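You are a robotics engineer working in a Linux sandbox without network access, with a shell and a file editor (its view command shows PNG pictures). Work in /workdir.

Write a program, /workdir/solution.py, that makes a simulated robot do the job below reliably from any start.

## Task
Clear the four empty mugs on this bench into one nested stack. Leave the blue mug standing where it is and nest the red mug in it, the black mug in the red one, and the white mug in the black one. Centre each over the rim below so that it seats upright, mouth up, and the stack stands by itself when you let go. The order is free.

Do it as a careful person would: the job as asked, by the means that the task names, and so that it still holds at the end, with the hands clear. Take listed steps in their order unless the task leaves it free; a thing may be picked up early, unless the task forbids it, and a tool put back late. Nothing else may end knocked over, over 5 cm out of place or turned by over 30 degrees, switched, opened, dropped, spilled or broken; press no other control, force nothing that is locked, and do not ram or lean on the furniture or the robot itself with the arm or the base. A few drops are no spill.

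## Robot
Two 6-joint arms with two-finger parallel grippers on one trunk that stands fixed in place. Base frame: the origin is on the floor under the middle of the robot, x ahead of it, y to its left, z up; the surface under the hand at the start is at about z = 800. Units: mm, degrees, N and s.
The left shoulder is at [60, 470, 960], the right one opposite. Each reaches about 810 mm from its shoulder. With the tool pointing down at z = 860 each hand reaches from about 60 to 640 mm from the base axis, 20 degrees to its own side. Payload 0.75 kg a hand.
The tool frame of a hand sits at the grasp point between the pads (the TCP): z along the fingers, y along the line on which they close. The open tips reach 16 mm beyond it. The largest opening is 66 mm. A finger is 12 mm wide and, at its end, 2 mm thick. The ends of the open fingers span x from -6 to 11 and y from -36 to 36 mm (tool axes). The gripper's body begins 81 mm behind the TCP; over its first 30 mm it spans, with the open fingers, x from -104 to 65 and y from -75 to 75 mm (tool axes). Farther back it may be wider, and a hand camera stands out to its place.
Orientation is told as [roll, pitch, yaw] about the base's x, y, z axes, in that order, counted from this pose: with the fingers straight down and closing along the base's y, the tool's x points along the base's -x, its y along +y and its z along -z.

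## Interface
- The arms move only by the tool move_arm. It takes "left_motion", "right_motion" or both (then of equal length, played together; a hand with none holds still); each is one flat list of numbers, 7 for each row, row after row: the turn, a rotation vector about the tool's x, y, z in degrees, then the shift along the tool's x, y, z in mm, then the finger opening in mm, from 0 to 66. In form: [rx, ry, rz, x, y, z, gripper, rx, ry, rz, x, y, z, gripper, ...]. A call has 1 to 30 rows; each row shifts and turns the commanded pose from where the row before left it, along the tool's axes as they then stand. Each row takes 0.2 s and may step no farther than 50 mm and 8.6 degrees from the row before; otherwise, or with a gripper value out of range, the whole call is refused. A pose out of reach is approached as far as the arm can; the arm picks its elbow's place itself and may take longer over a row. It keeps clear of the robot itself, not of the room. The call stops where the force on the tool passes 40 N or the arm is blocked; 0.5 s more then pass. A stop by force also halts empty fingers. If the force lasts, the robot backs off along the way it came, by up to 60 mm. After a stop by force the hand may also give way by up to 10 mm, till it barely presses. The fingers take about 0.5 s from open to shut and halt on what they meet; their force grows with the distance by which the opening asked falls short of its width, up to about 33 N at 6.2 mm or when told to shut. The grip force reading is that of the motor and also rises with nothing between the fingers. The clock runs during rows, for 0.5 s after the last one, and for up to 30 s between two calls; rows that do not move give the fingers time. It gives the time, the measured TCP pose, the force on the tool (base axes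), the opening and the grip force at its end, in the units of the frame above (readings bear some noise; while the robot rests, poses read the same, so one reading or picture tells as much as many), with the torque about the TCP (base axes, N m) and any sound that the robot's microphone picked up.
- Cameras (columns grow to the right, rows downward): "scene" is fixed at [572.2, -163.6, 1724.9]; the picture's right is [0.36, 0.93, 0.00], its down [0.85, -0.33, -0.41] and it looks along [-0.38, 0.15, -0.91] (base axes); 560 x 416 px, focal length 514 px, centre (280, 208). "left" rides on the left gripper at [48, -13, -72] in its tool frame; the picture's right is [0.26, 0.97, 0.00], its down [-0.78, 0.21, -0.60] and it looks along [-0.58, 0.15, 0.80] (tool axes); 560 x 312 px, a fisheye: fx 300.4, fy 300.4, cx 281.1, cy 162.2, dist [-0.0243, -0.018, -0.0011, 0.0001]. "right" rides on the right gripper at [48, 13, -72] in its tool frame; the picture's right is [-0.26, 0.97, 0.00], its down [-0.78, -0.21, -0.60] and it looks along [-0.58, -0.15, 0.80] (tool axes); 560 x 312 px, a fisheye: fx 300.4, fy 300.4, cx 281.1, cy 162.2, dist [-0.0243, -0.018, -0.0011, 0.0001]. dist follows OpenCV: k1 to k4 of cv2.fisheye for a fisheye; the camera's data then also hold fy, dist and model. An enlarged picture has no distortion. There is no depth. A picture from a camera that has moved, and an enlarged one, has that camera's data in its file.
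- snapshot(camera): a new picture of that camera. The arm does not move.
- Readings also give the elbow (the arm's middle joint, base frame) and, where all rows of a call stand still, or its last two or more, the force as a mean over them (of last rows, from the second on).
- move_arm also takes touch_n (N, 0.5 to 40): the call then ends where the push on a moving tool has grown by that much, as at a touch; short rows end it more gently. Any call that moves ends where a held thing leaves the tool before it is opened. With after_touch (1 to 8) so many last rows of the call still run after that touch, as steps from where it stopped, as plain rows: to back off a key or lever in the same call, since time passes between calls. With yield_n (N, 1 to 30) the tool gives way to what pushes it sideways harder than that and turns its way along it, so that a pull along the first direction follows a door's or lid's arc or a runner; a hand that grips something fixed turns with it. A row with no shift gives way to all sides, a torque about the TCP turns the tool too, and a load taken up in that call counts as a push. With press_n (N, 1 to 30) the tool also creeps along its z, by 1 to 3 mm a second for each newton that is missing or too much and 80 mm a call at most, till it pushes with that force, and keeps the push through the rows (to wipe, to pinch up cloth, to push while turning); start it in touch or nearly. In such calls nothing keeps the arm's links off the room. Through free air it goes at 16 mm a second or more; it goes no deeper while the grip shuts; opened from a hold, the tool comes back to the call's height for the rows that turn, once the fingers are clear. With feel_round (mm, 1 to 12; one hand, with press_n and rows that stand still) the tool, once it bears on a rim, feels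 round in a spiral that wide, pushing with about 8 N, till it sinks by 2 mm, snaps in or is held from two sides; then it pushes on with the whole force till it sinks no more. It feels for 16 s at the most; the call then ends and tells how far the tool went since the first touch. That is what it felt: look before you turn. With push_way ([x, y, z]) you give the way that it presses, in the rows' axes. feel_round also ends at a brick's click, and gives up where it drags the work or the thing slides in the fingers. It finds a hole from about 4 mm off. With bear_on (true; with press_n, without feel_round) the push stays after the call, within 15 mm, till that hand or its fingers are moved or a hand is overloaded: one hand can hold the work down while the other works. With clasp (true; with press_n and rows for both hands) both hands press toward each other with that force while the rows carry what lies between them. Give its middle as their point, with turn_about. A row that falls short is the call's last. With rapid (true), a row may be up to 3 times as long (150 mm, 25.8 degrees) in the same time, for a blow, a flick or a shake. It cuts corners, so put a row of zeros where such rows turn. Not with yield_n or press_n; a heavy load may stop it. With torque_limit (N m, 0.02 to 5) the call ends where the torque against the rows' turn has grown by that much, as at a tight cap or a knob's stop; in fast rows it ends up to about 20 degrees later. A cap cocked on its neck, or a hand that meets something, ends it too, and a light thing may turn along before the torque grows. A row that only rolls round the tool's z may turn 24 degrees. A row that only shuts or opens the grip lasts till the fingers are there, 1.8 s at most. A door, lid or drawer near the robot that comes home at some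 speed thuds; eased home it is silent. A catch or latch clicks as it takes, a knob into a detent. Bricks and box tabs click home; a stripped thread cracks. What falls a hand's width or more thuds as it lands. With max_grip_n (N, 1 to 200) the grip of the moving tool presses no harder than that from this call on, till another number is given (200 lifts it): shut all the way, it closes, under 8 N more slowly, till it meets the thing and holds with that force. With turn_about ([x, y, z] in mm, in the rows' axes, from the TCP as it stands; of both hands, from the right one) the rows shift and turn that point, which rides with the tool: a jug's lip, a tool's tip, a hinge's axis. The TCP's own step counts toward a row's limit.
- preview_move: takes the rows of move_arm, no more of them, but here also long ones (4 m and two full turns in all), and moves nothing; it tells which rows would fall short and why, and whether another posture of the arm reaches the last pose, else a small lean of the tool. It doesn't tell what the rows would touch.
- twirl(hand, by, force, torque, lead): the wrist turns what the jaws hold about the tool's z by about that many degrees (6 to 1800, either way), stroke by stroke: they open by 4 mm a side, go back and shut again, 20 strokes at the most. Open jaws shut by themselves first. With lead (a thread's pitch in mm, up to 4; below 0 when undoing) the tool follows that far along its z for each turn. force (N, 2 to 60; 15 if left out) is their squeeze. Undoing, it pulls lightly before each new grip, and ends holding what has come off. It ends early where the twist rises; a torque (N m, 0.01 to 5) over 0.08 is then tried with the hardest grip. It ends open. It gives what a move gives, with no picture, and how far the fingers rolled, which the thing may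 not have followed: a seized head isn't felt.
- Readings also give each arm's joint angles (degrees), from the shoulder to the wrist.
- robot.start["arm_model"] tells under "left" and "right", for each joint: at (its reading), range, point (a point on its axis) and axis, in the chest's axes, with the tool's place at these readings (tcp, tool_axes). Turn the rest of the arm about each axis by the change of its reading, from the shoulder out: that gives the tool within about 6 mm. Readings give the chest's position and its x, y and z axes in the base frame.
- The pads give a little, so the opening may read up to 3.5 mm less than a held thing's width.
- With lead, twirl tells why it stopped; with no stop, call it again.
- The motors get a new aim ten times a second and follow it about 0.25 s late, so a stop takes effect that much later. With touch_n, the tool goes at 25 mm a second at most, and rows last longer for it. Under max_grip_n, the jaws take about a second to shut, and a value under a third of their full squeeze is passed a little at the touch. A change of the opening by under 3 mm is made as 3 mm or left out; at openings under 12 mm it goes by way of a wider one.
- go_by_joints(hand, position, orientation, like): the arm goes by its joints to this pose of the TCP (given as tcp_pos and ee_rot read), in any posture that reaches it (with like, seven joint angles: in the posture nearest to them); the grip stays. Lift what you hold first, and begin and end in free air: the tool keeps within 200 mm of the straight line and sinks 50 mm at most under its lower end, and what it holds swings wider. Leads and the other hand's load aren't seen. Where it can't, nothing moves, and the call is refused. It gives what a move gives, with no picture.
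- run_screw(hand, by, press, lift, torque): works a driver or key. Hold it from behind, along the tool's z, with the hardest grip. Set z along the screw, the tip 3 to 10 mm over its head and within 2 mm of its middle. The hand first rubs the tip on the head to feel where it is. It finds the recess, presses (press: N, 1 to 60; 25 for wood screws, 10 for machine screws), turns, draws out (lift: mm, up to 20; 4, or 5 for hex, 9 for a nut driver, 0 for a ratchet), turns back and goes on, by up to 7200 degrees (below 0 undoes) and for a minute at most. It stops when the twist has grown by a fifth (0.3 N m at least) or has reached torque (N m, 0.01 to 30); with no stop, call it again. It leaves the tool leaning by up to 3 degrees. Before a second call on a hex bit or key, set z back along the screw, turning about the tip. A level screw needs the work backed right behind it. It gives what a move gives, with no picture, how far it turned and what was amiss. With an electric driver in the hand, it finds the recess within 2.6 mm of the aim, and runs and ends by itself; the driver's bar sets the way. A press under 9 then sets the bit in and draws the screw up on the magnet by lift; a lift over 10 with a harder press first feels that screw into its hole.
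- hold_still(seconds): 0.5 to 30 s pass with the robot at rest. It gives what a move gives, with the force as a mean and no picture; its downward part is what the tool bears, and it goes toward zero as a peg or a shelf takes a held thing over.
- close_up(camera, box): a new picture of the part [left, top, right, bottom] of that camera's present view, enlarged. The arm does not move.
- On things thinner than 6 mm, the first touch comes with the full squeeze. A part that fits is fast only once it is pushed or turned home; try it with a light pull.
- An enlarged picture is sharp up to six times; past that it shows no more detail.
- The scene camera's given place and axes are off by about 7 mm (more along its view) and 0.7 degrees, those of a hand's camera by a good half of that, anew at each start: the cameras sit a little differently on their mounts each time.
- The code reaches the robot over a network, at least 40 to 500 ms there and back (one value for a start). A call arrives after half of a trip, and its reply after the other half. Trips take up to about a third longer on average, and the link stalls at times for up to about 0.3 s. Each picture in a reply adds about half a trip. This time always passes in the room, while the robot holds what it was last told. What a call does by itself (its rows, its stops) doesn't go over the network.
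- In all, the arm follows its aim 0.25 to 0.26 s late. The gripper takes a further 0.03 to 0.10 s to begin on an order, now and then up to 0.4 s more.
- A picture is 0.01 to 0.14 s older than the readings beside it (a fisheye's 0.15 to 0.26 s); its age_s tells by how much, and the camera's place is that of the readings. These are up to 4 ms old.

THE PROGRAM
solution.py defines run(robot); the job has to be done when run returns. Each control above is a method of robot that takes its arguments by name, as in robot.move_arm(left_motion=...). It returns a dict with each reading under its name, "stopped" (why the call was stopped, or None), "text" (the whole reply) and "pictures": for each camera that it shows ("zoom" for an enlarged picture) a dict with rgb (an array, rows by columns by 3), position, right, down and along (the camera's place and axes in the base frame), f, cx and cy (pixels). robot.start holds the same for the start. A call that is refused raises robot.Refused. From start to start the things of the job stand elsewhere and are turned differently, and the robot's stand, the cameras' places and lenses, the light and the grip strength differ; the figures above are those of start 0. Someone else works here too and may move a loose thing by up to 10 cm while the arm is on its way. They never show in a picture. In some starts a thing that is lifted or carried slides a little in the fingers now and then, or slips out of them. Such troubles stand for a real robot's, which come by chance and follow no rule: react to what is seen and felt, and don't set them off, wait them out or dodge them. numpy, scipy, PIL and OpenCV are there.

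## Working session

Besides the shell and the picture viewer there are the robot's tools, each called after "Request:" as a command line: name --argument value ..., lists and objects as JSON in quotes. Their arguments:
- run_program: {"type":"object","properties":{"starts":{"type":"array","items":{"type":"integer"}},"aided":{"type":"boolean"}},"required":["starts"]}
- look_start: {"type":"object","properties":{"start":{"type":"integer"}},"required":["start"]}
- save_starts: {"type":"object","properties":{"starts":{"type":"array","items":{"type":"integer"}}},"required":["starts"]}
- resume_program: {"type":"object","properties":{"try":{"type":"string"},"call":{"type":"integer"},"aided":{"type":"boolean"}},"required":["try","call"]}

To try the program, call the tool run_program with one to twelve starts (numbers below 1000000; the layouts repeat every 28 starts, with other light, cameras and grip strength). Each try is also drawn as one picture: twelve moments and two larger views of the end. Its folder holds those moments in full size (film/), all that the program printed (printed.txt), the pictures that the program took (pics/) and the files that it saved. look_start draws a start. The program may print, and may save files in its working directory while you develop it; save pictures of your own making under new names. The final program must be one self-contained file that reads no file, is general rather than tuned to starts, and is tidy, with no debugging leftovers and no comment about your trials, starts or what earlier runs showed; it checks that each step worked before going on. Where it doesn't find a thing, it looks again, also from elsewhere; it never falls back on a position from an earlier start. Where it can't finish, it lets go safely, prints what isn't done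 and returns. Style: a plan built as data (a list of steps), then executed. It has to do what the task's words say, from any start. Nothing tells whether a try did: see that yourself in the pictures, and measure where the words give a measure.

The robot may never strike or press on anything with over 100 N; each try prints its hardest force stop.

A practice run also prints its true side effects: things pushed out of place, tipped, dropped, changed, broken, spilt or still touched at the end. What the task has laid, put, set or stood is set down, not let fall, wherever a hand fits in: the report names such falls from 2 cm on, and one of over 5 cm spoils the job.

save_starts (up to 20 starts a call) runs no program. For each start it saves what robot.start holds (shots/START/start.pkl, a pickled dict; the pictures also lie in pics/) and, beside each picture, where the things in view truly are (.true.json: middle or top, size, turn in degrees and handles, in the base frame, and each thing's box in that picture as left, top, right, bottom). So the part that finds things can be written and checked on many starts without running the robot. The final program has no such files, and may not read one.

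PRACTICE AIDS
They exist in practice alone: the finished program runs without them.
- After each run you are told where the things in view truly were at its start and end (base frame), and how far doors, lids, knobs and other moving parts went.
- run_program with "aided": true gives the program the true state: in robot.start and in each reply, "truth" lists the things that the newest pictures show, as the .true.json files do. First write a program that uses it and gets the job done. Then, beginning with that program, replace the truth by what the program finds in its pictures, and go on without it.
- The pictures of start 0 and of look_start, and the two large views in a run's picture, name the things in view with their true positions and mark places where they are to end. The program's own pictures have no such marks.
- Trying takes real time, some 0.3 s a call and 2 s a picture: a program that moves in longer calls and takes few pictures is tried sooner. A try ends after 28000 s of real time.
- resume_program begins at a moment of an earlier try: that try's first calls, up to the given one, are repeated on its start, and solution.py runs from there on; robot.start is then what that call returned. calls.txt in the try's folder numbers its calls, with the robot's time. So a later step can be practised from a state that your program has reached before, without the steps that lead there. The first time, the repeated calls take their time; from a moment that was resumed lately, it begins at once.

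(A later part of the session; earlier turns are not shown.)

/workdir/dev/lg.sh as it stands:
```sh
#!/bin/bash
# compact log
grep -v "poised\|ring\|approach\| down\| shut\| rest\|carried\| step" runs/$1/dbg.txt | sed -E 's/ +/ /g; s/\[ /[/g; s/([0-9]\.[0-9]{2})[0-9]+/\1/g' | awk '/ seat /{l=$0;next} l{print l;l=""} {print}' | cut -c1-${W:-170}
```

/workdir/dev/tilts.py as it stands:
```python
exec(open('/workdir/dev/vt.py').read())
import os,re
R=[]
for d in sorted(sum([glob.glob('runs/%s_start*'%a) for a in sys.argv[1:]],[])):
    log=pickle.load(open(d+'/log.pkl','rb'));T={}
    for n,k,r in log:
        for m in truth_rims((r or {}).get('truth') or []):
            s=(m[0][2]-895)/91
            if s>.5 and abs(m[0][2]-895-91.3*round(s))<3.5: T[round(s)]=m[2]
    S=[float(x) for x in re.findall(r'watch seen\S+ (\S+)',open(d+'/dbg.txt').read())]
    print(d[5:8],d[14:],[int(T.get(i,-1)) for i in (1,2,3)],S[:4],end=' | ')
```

```bash
cd /workdir && python3 dev/tilts.py 043; W=170 sh dev/lg.sh 043_start114 | head -120
```

```text
043 103 [0, 1, 2] [0.91, 0.98, 0.98] | 043 104 [1, 1, 2] [0.99, 0.99, 0.98] | 043 105 [0, 2, 1] [0.99, 0.97, 0.95] | 043 114 [0, 2, 1] [1.0, 1.0, 1.0, 0.99] | 043 118 [1, 2, 1] [0.99, 1.0, 0.99] | 043 15 [0, 0, 1] [1.0, 0.97, 0.99] | 043 2 [3, 1, 2] [1.0, 0.99, 0.98] | 043 200 [0, 2, 2] [0.99, 0.99, 0.99] | 043 221 [1, 0, 0] [1.0, 0.98, 0.97] | 043 230 [3, 1, 0] [0.99, 1.0, 1.0] |  7 8.8 survey white [453 -216 895] h24 t0 black [543 -2 895] h92 t0 red [366 208 895] h330 t0 blue [381 19 895] h16 t0 T:(342 213 894 t0) (360 24 894 t0) (523 5 894 t0) (
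 7 8.8 choose left 25.0 1 40.0 -30.0 goal [381. 19.1 985.5] cost6.2
 17 40.5 lifted tcp [325.9 253.3 910.8] w4.6 F[1. -0. -14.]
 18 46.1 SETBACK the left arm was stopped (stopped in row 11 (left hand): the held thing left the tool; the commanded pose is now the measured one) tcp [390.4 206.5 996.1
 32 54.3 survey white [442 -212 895] h24 t0 black [533 3 895] h92 t0 blue [371 24 895] h16 t0 red [379 233 895] h302 t0 T:(366 233 894 t0)
 32 54.3 choose left 15.0 1 40.0 -30.0 goal [371. 24.2 985.5] cost6.0
 45 98.2 lifted tcp [345.3 272.5 911.8] w3.9 F[0. -1. -13.]
 52 116.0 watch seen1.00 1.00 [352.8 30.8 904.5] [352.7 30.6 904.5] [1.5 -2.1] [1.4 -2. ]
 63 134.3 seat off [-2.3 0.8 2.4] tilt [0.6 -0. ] seen0.73 tcp [382. 56.9 976.4] w4.1 F[2. -3. 7.] T:(359 25 989 t1) (360 24 895 t0)
 64 137.2 opened 0 tcp [382.1 57.2 975.9] w16.1 F[4. -4. 2.]
 69 141.6 seat off [-4.3 2.9 -0.7] tilt [7.7 -0.7] seen0.76 tcp [386.8 53.6 967.4] w16.1 F[-13. 16. -5.] 
 74 152.7 watch seen1.00 1.00 [352.8 30.8 904.2] [352.8 30.8 904.1] [1.5 -2.1] [1.3 -2. ]
 94 179.5 seat off [-0.3 -2. 2.8] tilt [0.1 0.4] seen0.76 tcp [379.8 57. 971.4] w4.6 F[4. -5. 7.] T:(361 22 989 t1) (360 24 895 t0)
 95 182.9 opened 0 tcp [380.2 57.2 971.2] w16.6 F[-1. 2. -1.]
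100 187.5 seat off [-0.6 -3. 0.3] tilt [0.8 6.9] seen0.73 tcp [378.6 58.7 964.1] w16.6 F[2. -0. 6.] T:(362 26 988 t7) (360 24 895 t0)
105 198.6 watch seen1.00 1.00 [351.3 30.3 904.6] [351.4 30.4 904.4] [1.5 -2. ] [1.3 -1.9]
113 213.4 seat off [-0.4 -0.3 0.9] tilt [0. 0.1] seen0.74 tcp [385.3 52.4 967.2] w4.6 F[3. -2. 5.] T:(359 24 987 t1) (359 23 895 t1)
114 216.8 opened 0 tcp [385.5 52.8 966.7] w15.4 F[-0. 1. 0.]
119 222.9 seat off [0.5 0.7 -0.2] tilt [-0.4 0.3] seen0.98 tcp [383.9 52.2 1032.2] w30.6 F[-8. 11. -2.] 
139 236.9 survey white [433 -208 895] h24 t0 black [523 7 895] h92 t0 blue [360 28 895] h16 t0 red [358 29 986] h225 t0 
139 236.9 choose right 45.0 -1 30.0 40.0 goal [357.4 28.7 1076. ] cost9.7
155 286.3 lifted tcp [550.2 -24.9 924.6] w6.4 F[8. 10. -10.]
162 302.8 watch seen1.00 0.99 [355.6 26.4 987. ] [355.6 26.4 986.8] [2.3 0.9] [2.3 0.8]
163 302.8 hover 0.69 7 [0.7 -5.1 7. ] tcp [384.9 -101.8 1116.7] w6.4 F[8. 8. -3.]
174 321.4 seat off [0.2 0. 1.8] tilt [-0.2 -0.2] seen0.83 tcp [385.3 -3.1 1074.9] w6.4 F[15. 22. 5.] T:(360 23 1077 t1)
175 323.9 opened 0 tcp [384.7 -4.2 1080.3] w16.6 F[8. 13. 2.]
180 329.7 seat off [0. -0.2 2.1] tilt [-0.4 1.5] seen0.99 tcp [383.8 -5. 1145. ] w30.6 F[-12. -19. -13.] 
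198 343.5 survey white [434 -211 895] h24 t0 blue [361 25 895] h16 t0 red [359 25 986] h225 t0 black [359 28 1076] h102 t1 
198 343.5 choose right 25.0 -1 -40.0 10.0 goal [500. -40. 895.] cost3.3
209 388.3 lifted tcp [408.8 -240.6 910.1] w12.2 F[-0. 0. -10.]
211 393.1 lean 25.0 25 tcp [508.4 -75.6 908.6] w5.1 F[-18. -20. -4.]
228 407.6 survey white [506 -34 895] h66 t0 blue [360 27 895] h16 t0 red [358 27 986] h225 t0 black [358 30 1076] h102 t1 T:(506 -35 894 t0)
228 407.6 SETBACK the white mug has to stand elsewhere first 
232 407.6 survey white [506 -34 895] h66 t0 blue [360 27 895] h16 t0 red [358 27 986] h225 t0 black [358 30 1076] h102 t1 
232 407.6 choose right 35.0 -1 40.0 50.0 goal [480. -20. 895.] cost5.5
247 455.7 lifted tcp [536.4 -62.3 919.1] w6.9 F[-0. -0. -14.]
249 458.7 lean 35.0 34 tcp [512.7 -39.9 913.9] w6.9 F[-19. -17. -3.]
259 479.8 SETBACK the right arm does not get to its place 
267 479.8 survey white [485 -21 895] h74 t0 blue [361 25 895] h16 t0 red [359 25 986] h225 t0 black [359 28 1076] h102 t1 T:(484 -21 894 t0)
267 479.8 choose left 45.0 1 -80.0 -40.0 goal [358.5 28.9 1166.5] cost13.1
289 525.4 lifted tcp [519.7 -20.9 923.1] w8.1 F[8. -7. -8.]
296 543.9 watch seen1.00 0.99 [368.2 25.2 1092.3] [368.2 25.1 1092.4] [0.7 0. ] [0.8 0. ]
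297 543.9 hover 0.8 -3 [3.5 0.4 -3.1] tcp [381. 156.5 1213.4] w8.1 F[5. -5. -4.]
308 567.1 seat off [-0.1 1. 2. ] tilt [-0. 0.2] seen0.79 tcp [390.4 55.8 1160.2] w8.1 F[12. -18. 6.] T:(362 27 1169 t2)
309 569.9 opened 0 tcp [388.9 56.5 1164.7] w16.1 F[11. -16. 10.]
314 576.6 seat off [-0.2 1.3 1.1] tilt [-0.3 0.2] seen0.97 tcp [387.1 57.2 1220. ] w30.1 F[-11. 15. -15.] 
319 595.9 SETBACK the right arm does not get to its place 
335 595.9 survey blue [362 27 895] h16 t0 red [360 27 986] h225 t0 black [360 30 1076] h102 t1 white [360 34 1166] h114 t0 
```

```bash
cd /workdir && wc -l parts/* && cat parts/40_job.py
```

```text
  106 parts/00_head.py
  243 parts/10_vision.py
   97 parts/15_mugs.py
   73 parts/17_fallen.py
  278 parts/20_arm.py
  386 parts/30_plan.py
  186 parts/35_bench.py
  473 parts/40_job.py
 1842 total
# ---------------------------------------------------------------- the job

PINCHED = (2.0, 16.0)                           # finger opening with a mug's wall in between
FINGERTIP_GAP = 4.0                             # it narrows to this when only the tips hold on, ...
FINGERTIP_DROP = 20.0                           # ... and the mug then hangs this much lower
MOST_FAILED = 3                                 # so many failed grasps call for another way
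LOOSE = 16.0                                    # the fingers are off the wall but still round it
RELEASED = 30.0
# A nested mug that leans more is seated anew; the higher the stack, the more that may upset it.
GOOD_TILTS = {"red": 3.0, "black": 4.0, "white": 4.5}
GOOD_DRIFT = 7.0                                # so is one that has taken the lower rim along
MOST_DRIFT = 9.5                                # that much tilts the lower mug by MOST_TILT
GOOD_SLOPE = 3.0                                # one set down steeper than this needs a new grip
TWISTS = (7.0, -14.0, 19.0)                     # turned a little, a mug that rocks may sit firm
ROUNDS = 20                                     # fresh starts after a setback
MOST_SEARCHES = 3                               # in a row, for a mug that is not found

# The steps that take a mug into the stack, those that stand it on a free spot of the bench,
# and those that turn a fallen mug so that its mouth can be reached.
NEST = ("choose_nesting", "reach", "lift", "check_pinch", "carry", "check_pinch", "watch", "hover",
        "seat", "inspect", "withdraw", "inspect", "review")
SHIFT = ("choose_spot", "reach", "lift", "carry", "straighten", "set_down", "withdraw", "review")
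SWING = ("push", "look_again")


class Job(Bench):
    """The plan and its steps; each step checks its own outcome."""

    def __init__(self, robot):
        super().__init__(robot)
        self.failed = []                        # grasps that came to nothing
        self.transfer = self.held = None        # the transfer under way and the mug in the fingers
        self.first_width = 0.0                  # of the fingers when they had just shut on it
        self.watch_view = None                  # the watching hand's picture, ...
        self.base = self.top = None             # ... the lower and upper rim as it sees them, ...
        self.upright = None                     # ... and the turn that takes its slant out

    def plan(self):
        """What is left to do, as a list of (step, colour); it ends early at a push."""
        left = ORDER[self.nested:]
        astray = [colour for colour in left
                  if self.mugs[colour].storey or self.mugs[colour].tilt > FALLEN]
        astray.sort(key=lambda colour: -self.mugs[colour].storey)
        steps = []
        for colour in astray:
            mug = self.mugs[colour]
            if mug.tilt > FALLEN and (len(self.failed) > MOST_FAILED or righting_cost(
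                    self.arms, mug, self.others(colour)) == np.inf):
                return steps + [(step, colour) for step in SWING]
            steps += [(step, colour) for step in SHIFT]
        for colour in left:
            if colour != ORDER[0]:
                direct = astray or self.nesting(colour, self.mugs[colour])
                steps += [(step, colour) for step in (NEST if direct else SHIFT + NEST)]
        return steps

    # ------------------------------------------------------------ helpers

    @property
    def holder(self):
        return self.transfer.grasp.arm

    @property
    def watcher(self):
        return self.other(self.holder)

    @property
    def held_handle(self):
        """The azimuth of the held mug's handle, counted from the hand's heading."""
        return self.held[1].handle - self.transfer.pick_heading

    def others(self, colour):
        return [mug for name, mug in self.mugs.items() if name != colour]

    def nesting(self, colour, mug):
        """The transfer that nests a mug when its turn has come, or None."""
        storey, stack = ORDER.index(colour), []
        for k, name in enumerate(ORDER[:storey + 1]):
            if k < max(self.nested, 1):
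                stack.append(self.mugs[name])
            else:
                below = stack[-1].rim
                rim = Rim(below.centre + PITCH * unit(below.axis + UP), UP)
                stack.append(Mug(rim, self.mugs[name].handle))
        others = stack[:-1] + [self.mugs[name] for name in ORDER[storey + 1:]]
        return plan_transfer(self.arms, mug, others, stack[-1].rim, self.failed, watched=True)

    def sight(self, arm, view, guess, colour, spread, tilt=10.0):
        """The rim near a guess in an enlarged picture of a hand's camera, or None."""
        zoom = close_up(self.robot, arm.side, view, guess.centre, MUG_RADIUS + spread + 12)
        mug = self.mugs.get(colour) or self.transfer.moved(self.held[1])
        return find_rim(zoom, guess, colour, mug.handle, spread, tilt)

    def check_hold(self, colour):
        if not PINCHED[0] < self.holder.width < PINCHED[1]:
            raise Setback(f"the {colour} mug is not in the fingers")

    def give_up_pinch(self, colour):
        """From the fingertips a mug may fall on the stack, so it is set down and taken anew."""
        if len(self.failed) < MOST_FAILED:
            self.transfer.grasp.drop = FINGERTIP_DROP
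            self.holder.load = self.transfer.grasp.load(self.held_handle)
            raise Setback(f"the {colour} mug has slid to the fingertips")

    def gauge(self, colour, guess):
        """Measure the rim that is to take a mug, while that waits aside."""
        below = ORDER[ORDER.index(colour) - 1]
        seen = self.sight(self.watcher, self.watch_view, guess, below, 50.0)
        self.base = seen and self.sight(self.watcher, self.watch_view, seen, below, 10.0, 2.0)
        if self.base is None:
            raise Setback("the stack is not where it was")
        DBG("watch", self, seen)

    def gauge_again(self, colour):
        """Measure it anew after the mug has stood in it, and see that it has stayed upright."""
        below, before = ORDER[ORDER.index(colour) - 1], self.base
        self.gauge(colour, before)
        shift = self.upright @ (self.base.centre - before.centre)
        mug = self.mugs[below]
        mug.rim = Rim(mug.rim.centre + shift, self.upright @ self.base.axis)
        if mug.storey and mug.tilt > MOST_TILT:
            raise Setback(f"the {below} mug has come to lean")

    def misfit(self, colour, spreads=((10.0, 5.0), (45.0, 25.0))):
        """Look at the upper mug, wider if need be: its foot's offset from the seat and its axis."""
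        for spread in spreads:
            if rim := self.sight(self.watcher, self.watch_view, self.top, colour, *spread):
                self.top = rim
                offset = self.upright @ (rim.foot - self.base.centre + SEAT_DEPTH * self.base.axis)
                DBG("seat", self, offset, self.upright @ self.top.axis, self.top)
                return offset, self.upright @ rim.axis
        raise Setback(f"the {colour} mug is not to be seen over the stack")

    def drift(self, offset, axis):
        """How far a seated mug has moved with the lower one; it rocks about its own middle."""
        shift = offset + MUG_HEIGHT / 2 * (axis - self.upright @ self.base.axis)
        return np.linalg.norm(shift[:2])

    def steer(self, pose):
        """Move the hand that holds a mug, and with it the place where its rim is expected."""
        arm, before = self.holder, self.holder.pose
        arm.glide(pose, 4.0)
        centre, turn = self.transfer.grasp.held(before).centre, arm.pose.axes @ before.axes.T
        moved = arm.pose.place + turn @ (centre - before.place) - centre
        self.top = Rim(self.top.centre + self.upright.T @ moved,
                       self.upright.T @ turn @ self.upright @ self.top.axis)

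    def lower(self, colour):
        """Steer the held mug into its seat: it may only be as low as it is centred and upright.

        One that has turned in the fingers may be out of reach when upright.  It is then set on
        the near edge of its foot; the angle by which it leans is returned.
        """
        arm, slope, aim, due, pushes = self.holder, 0, UP, 0.0, 0
        for _ in range(25):
            offset, axis = self.misfit(colour)
            miss = offset - due
            gap, error = miss[2], np.linalg.norm(miss[:2]) + 0.7 * angle_between(axis, aim)
            if error < 3.0 and gap < 3.4 + 2 * pushes:      # a gap that will not close is none
                return slope
            if gap < SEAT_DEPTH:                # no pushing sideways against the lower rim
                target = arm.pose.shifted(((1.5 if error < 3.0 else 9.0) - gap) * UP)
            else:
                height = (25.0 if error > 8 else 13.0 if error > 3
                          else 7.5 if error > 1.5 or gap > 11 else 0.6)
                pushes = pushes + 1 if height < 1 else 0
                foot = self.transfer.grasp.held(arm.pose).centre - MUG_HEIGHT * axis
                goal, turn = foot + height * UP - offset, turn_onto(axis, UP)
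                erect = arm.pose.turned(turn, foot).shifted(goal - foot)
                ahead = FOOT_RADIUS * unit(np.cross(erect.axes[:, 1], UP))
                target, slope = arm.lean_into_reach(erect, goal - ahead)
                tipped = target.axes @ erect.axes.T
                aim, due = tipped @ UP, tipped @ ahead - ahead
            self.steer(target)
            self.check_hold(colour)
        raise Setback(f"the {colour} mug does not go into its seat")

    def regrip(self, colour, gripped, lean):
        """Take the fingers along the rim after a mug that has settled, lean them back and shut."""
        arm, before = self.holder, self.holder.pose
        centre, closing = self.transfer.grasp.held(before).centre, before.axes[:, 1]
        for _ in range(2):
            axis = self.upright @ self.top.axis
            turn = Rotation.from_matrix(turn_onto(self.upright @ gripped.axis, axis))
            shift = (self.upright @ (self.top.centre - gripped.centre) - 2 * axis
                     + turn.apply(before.place - centre) - (before.place - centre))
            axes = before.axes @ spin(1, turn.as_rotvec(degrees=True) @ closing - lean)
            arm.glide(Pose(before.place + shift - (shift @ closing) * closing, axes), 4.0)
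            self.misfit(colour)
        arm.grip(0.0)
        self.check_hold(colour)

    # ------------------------------------------------------------ steps

    def push(self, colour):
        self.failed = []
        front = min(spot[0] for spot in self.spots) - 25
        push = plan_push(self.arms, self.mugs[colour], self.others(colour), front)
        if push is None:
            raise Setback(f"there is no room to turn the {colour} mug")
        arm, (over, beside, *arc) = push
        DBG("push", self, arm.side, beside.place, arc[-1].place, len(arc))
        arm.opening = 0.0
        self.go(arm, arm.solve(over))
        try:
            if arm.settle(beside, near=4.0, blocked=15.0) > 10:
                raise Setback(f"the fingers did not get down beside the {colour} mug")
            arm.trace([arm.solve(pose) for a, b in itertools.pairwise([beside, *arc, arc[-2]])
                       for pose in between(a, b, 5.0, 2.0)])
        finally:
            arm.glide(arm.pose.shifted(OVER_FALLEN * UP))

    def look_again(self, colour):
        before = self.mugs[colour]
        self.survey()
        if self.mugs[colour].distance(before) < 15:
            raise Setback(f"the {colour} mug has not turned")

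    def choose_nesting(self, colour):
        mug = self.mugs[colour]
        if self.nested != ORDER.index(colour) or any(
                self.mugs[name].storey or self.mugs[name].tilt > FALLEN
                for name in ORDER[self.nested:]):
            raise Setback("the mugs no longer stand as planned")
        self.transfer = self.nesting(colour, mug)
        if self.transfer is None:
            raise Setback(f"the {colour} mug has to stand elsewhere first")
        DBG("choose", self)

    def choose_spot(self, colour):
        """Choose a free spot on the bench from where the mug can be taken to the stack."""
        mug, others, options = self.mugs[colour], self.others(colour), []
        for spot in free_spots(self.arms, self.spots, others):
            shift = plan_transfer(self.arms, mug, others, spot, self.failed, watched=False)
            if shift:
                onward = colour != ORDER[0] and self.nesting(colour, shift.moved(mug))
                options.append((shift.cost + (onward.cost if onward else 50.0)
                                + np.linalg.norm(spot.centre - mug.rim.centre) / 100, shift))
        if not options:
            raise Setback(f"the {colour} mug is out of reach")
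        self.transfer = min(options, key=lambda option: option[0])[1]
        DBG("choose", self)

    def reach(self, colour):
        """Bring the open fingers round the rim, steered by the hand's own camera."""
        arm, grasp, heading = self.holder, self.transfer.grasp, self.transfer.pick_heading
        rim, slant = self.mugs[colour].rim, np.eye(3)
        arm.opening = GRIP_OPENING
        self.go(arm, arm.solve(grasp.look_pose(rim, heading)))
        for spread in (35.0, 15.0, 15.0, 15.0):
            tcp = arm.pose.place
            guess = Rim(tcp + slant @ (rim.centre - tcp), slant @ rim.axis)
            seen = self.sight(arm, arm.look(), guess, colour, spread)
            if seen is None:
                raise Setback(f"the {colour} mug is not where it was")
            # Up to a limit, a rim that looks tilted tells how the hand is slanted.
            share = MOST_SLANT / max(angle_between(rim.axis, seen.axis), MOST_SLANT)
            slant = turn_onto(rim.axis, unit(rim.axis + share * (seen.axis - rim.axis)))
            rim = Rim(tcp + slant.T @ (seen.centre - tcp), slant.T @ seen.axis)
            wanted = grasp.look_pose(rim, heading)
            wanted.axes = slant @ wanted.axes
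            DBG("approach", self, seen, rim.centre, wanted)
            if np.linalg.norm(wanted.place - tcp) < 6 and angle_between(
                    wanted.axes[:, 2], arm.pose.axes[:, 2]) < 2:
                break
            arm.glide(wanted)
        self.align((rim.centre - self.mugs[colour].rim.centre) * [1, 1, 0], self.transfer.goal)
        wanted = grasp.pose(rim, heading)
        wanted.axes = slant @ wanted.axes
        arm.settle(wanted.shifted(POISE * rim.axis), near=2.0)
        DBG("poised", self)
        left = arm.settle(wanted, near=2.0, blocked=12.0)
        DBG("down", self, left)
        if left > 6:
            raise Setback(f"the fingers did not get round the rim of the {colour} mug")

    def lift(self, colour):
        arm = self.holder
        arm.grip(0.0)
        DBG("shut", self)
        self.check_hold(colour)
        rim = Rim(self.transfer.grasp.held(arm.pose).centre, UP)
        self.held = colour, replace(self.mugs.pop(colour), rim=rim)
        arm.load, self.first_width = self.transfer.grasp.load(self.held_handle), arm.width
        rise = CARRY + max(LEVELS[0] - rim.centre[2], 0.0)
        arm.settle(arm.pose.shifted(rise * UP), near=8.0)
        DBG("lifted", self)
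        self.check_hold(colour)

    def check_pinch(self, colour):
        if self.holder.width < min(FINGERTIP_GAP, self.first_width - 0.7):
            self.give_up_pinch(colour)

    def watch(self, colour):
        """Point the free hand's camera at the stack, anew if a finger hides it, and measure it."""
        arm, rim = self.watcher, self.mugs[ORDER[ORDER.index(colour) - 1]].rim
        self.go(arm, self.transfer.watch_posture)
        for again in (False, True):
            self.robot.hold_still(seconds=0.5)
            self.watch_view = arm.look()
            self.gauge(colour, self.base if again else rim)
            if again or self.base.seen > 0.9:
                break
            eye = self.watch_view.eye
            turn = turn_onto(unit(rim.centre - eye), unit(self.base.centre - eye))
            arm.glide(arm.pose.turned(turn, eye))
        self.upright = turn_onto(self.base.axis, rim.axis)

    def carry(self, colour):
        arm, transfer = self.holder, self.transfer
        if transfer.watch_posture is None:
            over = transfer.grasp.pose(transfer.goal, transfer.goal_heading).shifted(CARRY * UP)
        else:
            over = transfer.grasp.wait_pose(transfer.goal, transfer.goal_heading)
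        self.go(arm, arm.solve(over), 25.0)
        DBG("carried", self, over)
        self.check_hold(colour)

    def hover(self, colour):
        """Bring the mug over the stack, higher if it hangs low in the fingers or is not seen."""
        arm, transfer, grasp = self.holder, self.transfer, self.transfer.grasp
        over = grasp.pose(transfer.goal, transfer.goal_heading).shifted(HOVER * UP)
        self.top = Rim(self.base.centre + (PITCH + HOVER) * self.upright[2],
                       grasp.slid(0.5).held(over).axis @ self.upright)
        waiting = Rim(self.top.centre + (arm.pose.place - over.place) @ self.upright, self.top.axis)
        gap = HOVER - FINGERTIP_DROP
        rim = self.sight(self.watcher, self.watch_view, waiting, colour, 30.0, 25.0)
        if rim and rim.seen > 0.62:
            drop = (waiting.centre - rim.centre) @ self.upright[2]
            DBG("hover", self, round(rim.seen, 2), round(drop), waiting.centre - rim.centre)
            if drop > FINGERTIP_DROP:
                self.give_up_pinch(colour)
            gap = HOVER - drop - FOOT_RADIUS * np.linalg.norm(np.cross(rim.axis, self.base.axis))
        if gap < LEAST_HOVER:
            over = over.shifted(min(LEAST_HOVER - gap, 25.0) * UP)
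            arm.glide(over.shifted(grasp.aside))
        arm.glide(over)
        self.check_hold(colour)
        self.misfit(colour, [(45.0, 25.0)])

    def seat(self, colour):
        """Lower the mug and loosen the fingers; if it then leans, pinch it again and repeat."""
        arm, transfer, grasp = self.holder, self.transfer, self.transfer.grasp
        for twist in (*TWISTS, None):
            slope, gripped = self.lower(colour), self.top
            arm.grip(LOOSE if slope < GOOD_SLOPE else GRIP_OPENING)
            DBG("opened", self, slope)
            offset, axis = self.misfit(colour)
            if twist is None or (angle_between(axis, UP) < GOOD_TILTS[colour]
                                 and self.drift(offset, axis) < GOOD_DRIFT):
                break
            self.regrip(colour, gripped, slope + 4.0 * (slope >= GOOD_SLOPE))
            self.steer(arm.pose.shifted(25 * self.upright @ self.top.axis))
            away = grasp.aside + (HOVER - 25) * UP
            over = arm.pose.turned(spin(2, twist), grasp.held(arm.pose).centre)
            self.steer(arm.pose.shifted(away))
            self.gauge_again(colour)
            self.steer(over)
            transfer.goal_heading += twist
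        self.let_go()

    def straighten(self, colour):
        """Hold a mug that has turned in the fingers upright again, over another spot if need be."""
        arm, transfer, others = self.holder, self.transfer, self.others(colour)
        handle = self.held_handle
        for _ in range(3):
            grasp = transfer.grasp.as_seen(arm.look(), arm.pose, colour == "white")
            DBG("lean", self, transfer.grasp.lean, round(grasp.lean))
            if abs(grasp.lean - transfer.grasp.lean) < 8:
                return
            spots = [transfer.goal, *free_spots(self.arms, self.spots, others)]
            costs = np.array([place_costs(grasp, spot, others, handle)
                              + np.linalg.norm(spot.centre - transfer.goal.centre) / 30
                              for spot in spots])
            costs += np.abs(wrap(HEADINGS - transfer.goal_heading)) / 30
            if costs.min() == np.inf:
                return
            k, j = np.unravel_index(np.argmin(costs), costs.shape)
            transfer.grasp, transfer.goal, transfer.goal_heading = grasp, spots[k], HEADINGS[j]
            arm.load = grasp.load(handle)
            self.carry(colour)

    def set_down(self, colour):
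        """Lower the mug step by step until the bench bears it."""
        arm, transfer = self.holder, self.transfer
        goal = transfer.grasp.pose(transfer.goal, transfer.goal_heading)
        while (height := arm.pose.place[2] - goal.place[2]) > -12:
            arm.glide(goal.shifted((height - 7) * UP))
            DBG("step", self, height)
            if arm.pose.place[2] - goal.place[2] > height - 2.5 and height < CARRY - 6:
                break
        self.check_hold(colour)
        self.let_go()

    def let_go(self):
        """Open the fingers round a mug that stands at the transfer's goal."""
        (colour, mug), transfer = self.held, self.transfer
        self.holder.grip(max(self.holder.opening, RELEASED))
        self.holder.load, self.held = (), None
        self.mugs[colour] = transfer.moved(mug)

    def withdraw(self, colour):
        arm = self.holder
        raised = arm.pose.shifted(LIFT * UP)
        arm.glide(arm.lean_into_reach(raised, raised.place)[0])
        if raised.place[2] - arm.pose.place[2] > 0.4 * LIFT:
            raise Setback(f"the fingers did not come clear of the {colour} mug")

    def inspect(self, colour):
        """See how the mug stands by itself; only then does it count as nested."""
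        offset, axis = self.misfit(colour)
        centre = self.transfer.goal.centre + offset + MUG_HEIGHT * (axis - UP)
        self.mugs[colour].rim = Rim(centre, axis)
        straight = angle_between(axis, UP) <= MOST_TILT and self.drift(offset, axis) <= MOST_DRIFT
        self.nested = ORDER.index(colour) + int(straight)
        if not straight:
            raise Setback(f"the {colour} mug does not sit straight")

    def review(self, colour):
        """Look over the whole bench and see that the mug stands where it was put."""
        storey = self.mugs[colour].storey
        self.transfer, self.failed = None, []
        self.survey()
        if self.mugs[colour].storey != storey or self.mugs[colour].tilt > FALLEN:
            raise Setback(f"the {colour} mug has not stayed where it was put")

    def recover(self):
        """After a setback: stand a held mug on the bench and get the hand clear of the mugs."""
        if self.transfer is None:
            return
        arm, transfer = self.holder, self.transfer
        self.failed.append(replace(transfer.grasp, drop=0.0))
        if self.held and PINCHED[0] < arm.width < PINCHED[1]:
            colour, mug = self.held
            if transfer.watch_posture is not None:
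                off_seat = transfer.grasp.held(arm.pose).centre - transfer.goal.centre
                if np.linalg.norm(off_seat) < 2 * MUG_RADIUS:
                    self.withdraw(colour)
                self.transfer = replace(transfer, goal=mug.rim, goal_heading=transfer.pick_heading,
                                        watch_posture=None)
            self.park(self.watcher)
            for step in (self.carry, self.straighten, self.set_down):
                step(colour)
        else:
            arm.load, self.held = (), None
            arm.grip(RELEASED)
        self.transfer = None
        arm.glide(arm.pose.shifted(LIFT * unit(UP - arm.pose.axes[:, 2])))


def run(robot):
    job = Job(robot)
    for done in range(ROUNDS + 3):              # the last rounds only serve to clear the hands
        try:
            job.recover()
            job.survey()
            if done >= ROUNDS:
                break
            for step, colour in job.plan():
                getattr(job, step)(colour)
            if not job.lacking:
                break
        except (Setback, robot.Refused) as setback:
            print(f"Setback: {setback}.")
            DBG("SETBACK", job, setback)
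            if job.vain_searches == MOST_SEARCHES:
                break
    if job.held:
        print(f"The {job.held[0]} mug could not be set down.")
    if job.lacking:
        print(f"Not done. Not seen to be well seated in the stack: {listed(job.lacking)}.")
    else:
        print("The four mugs stand in one stack.")
```

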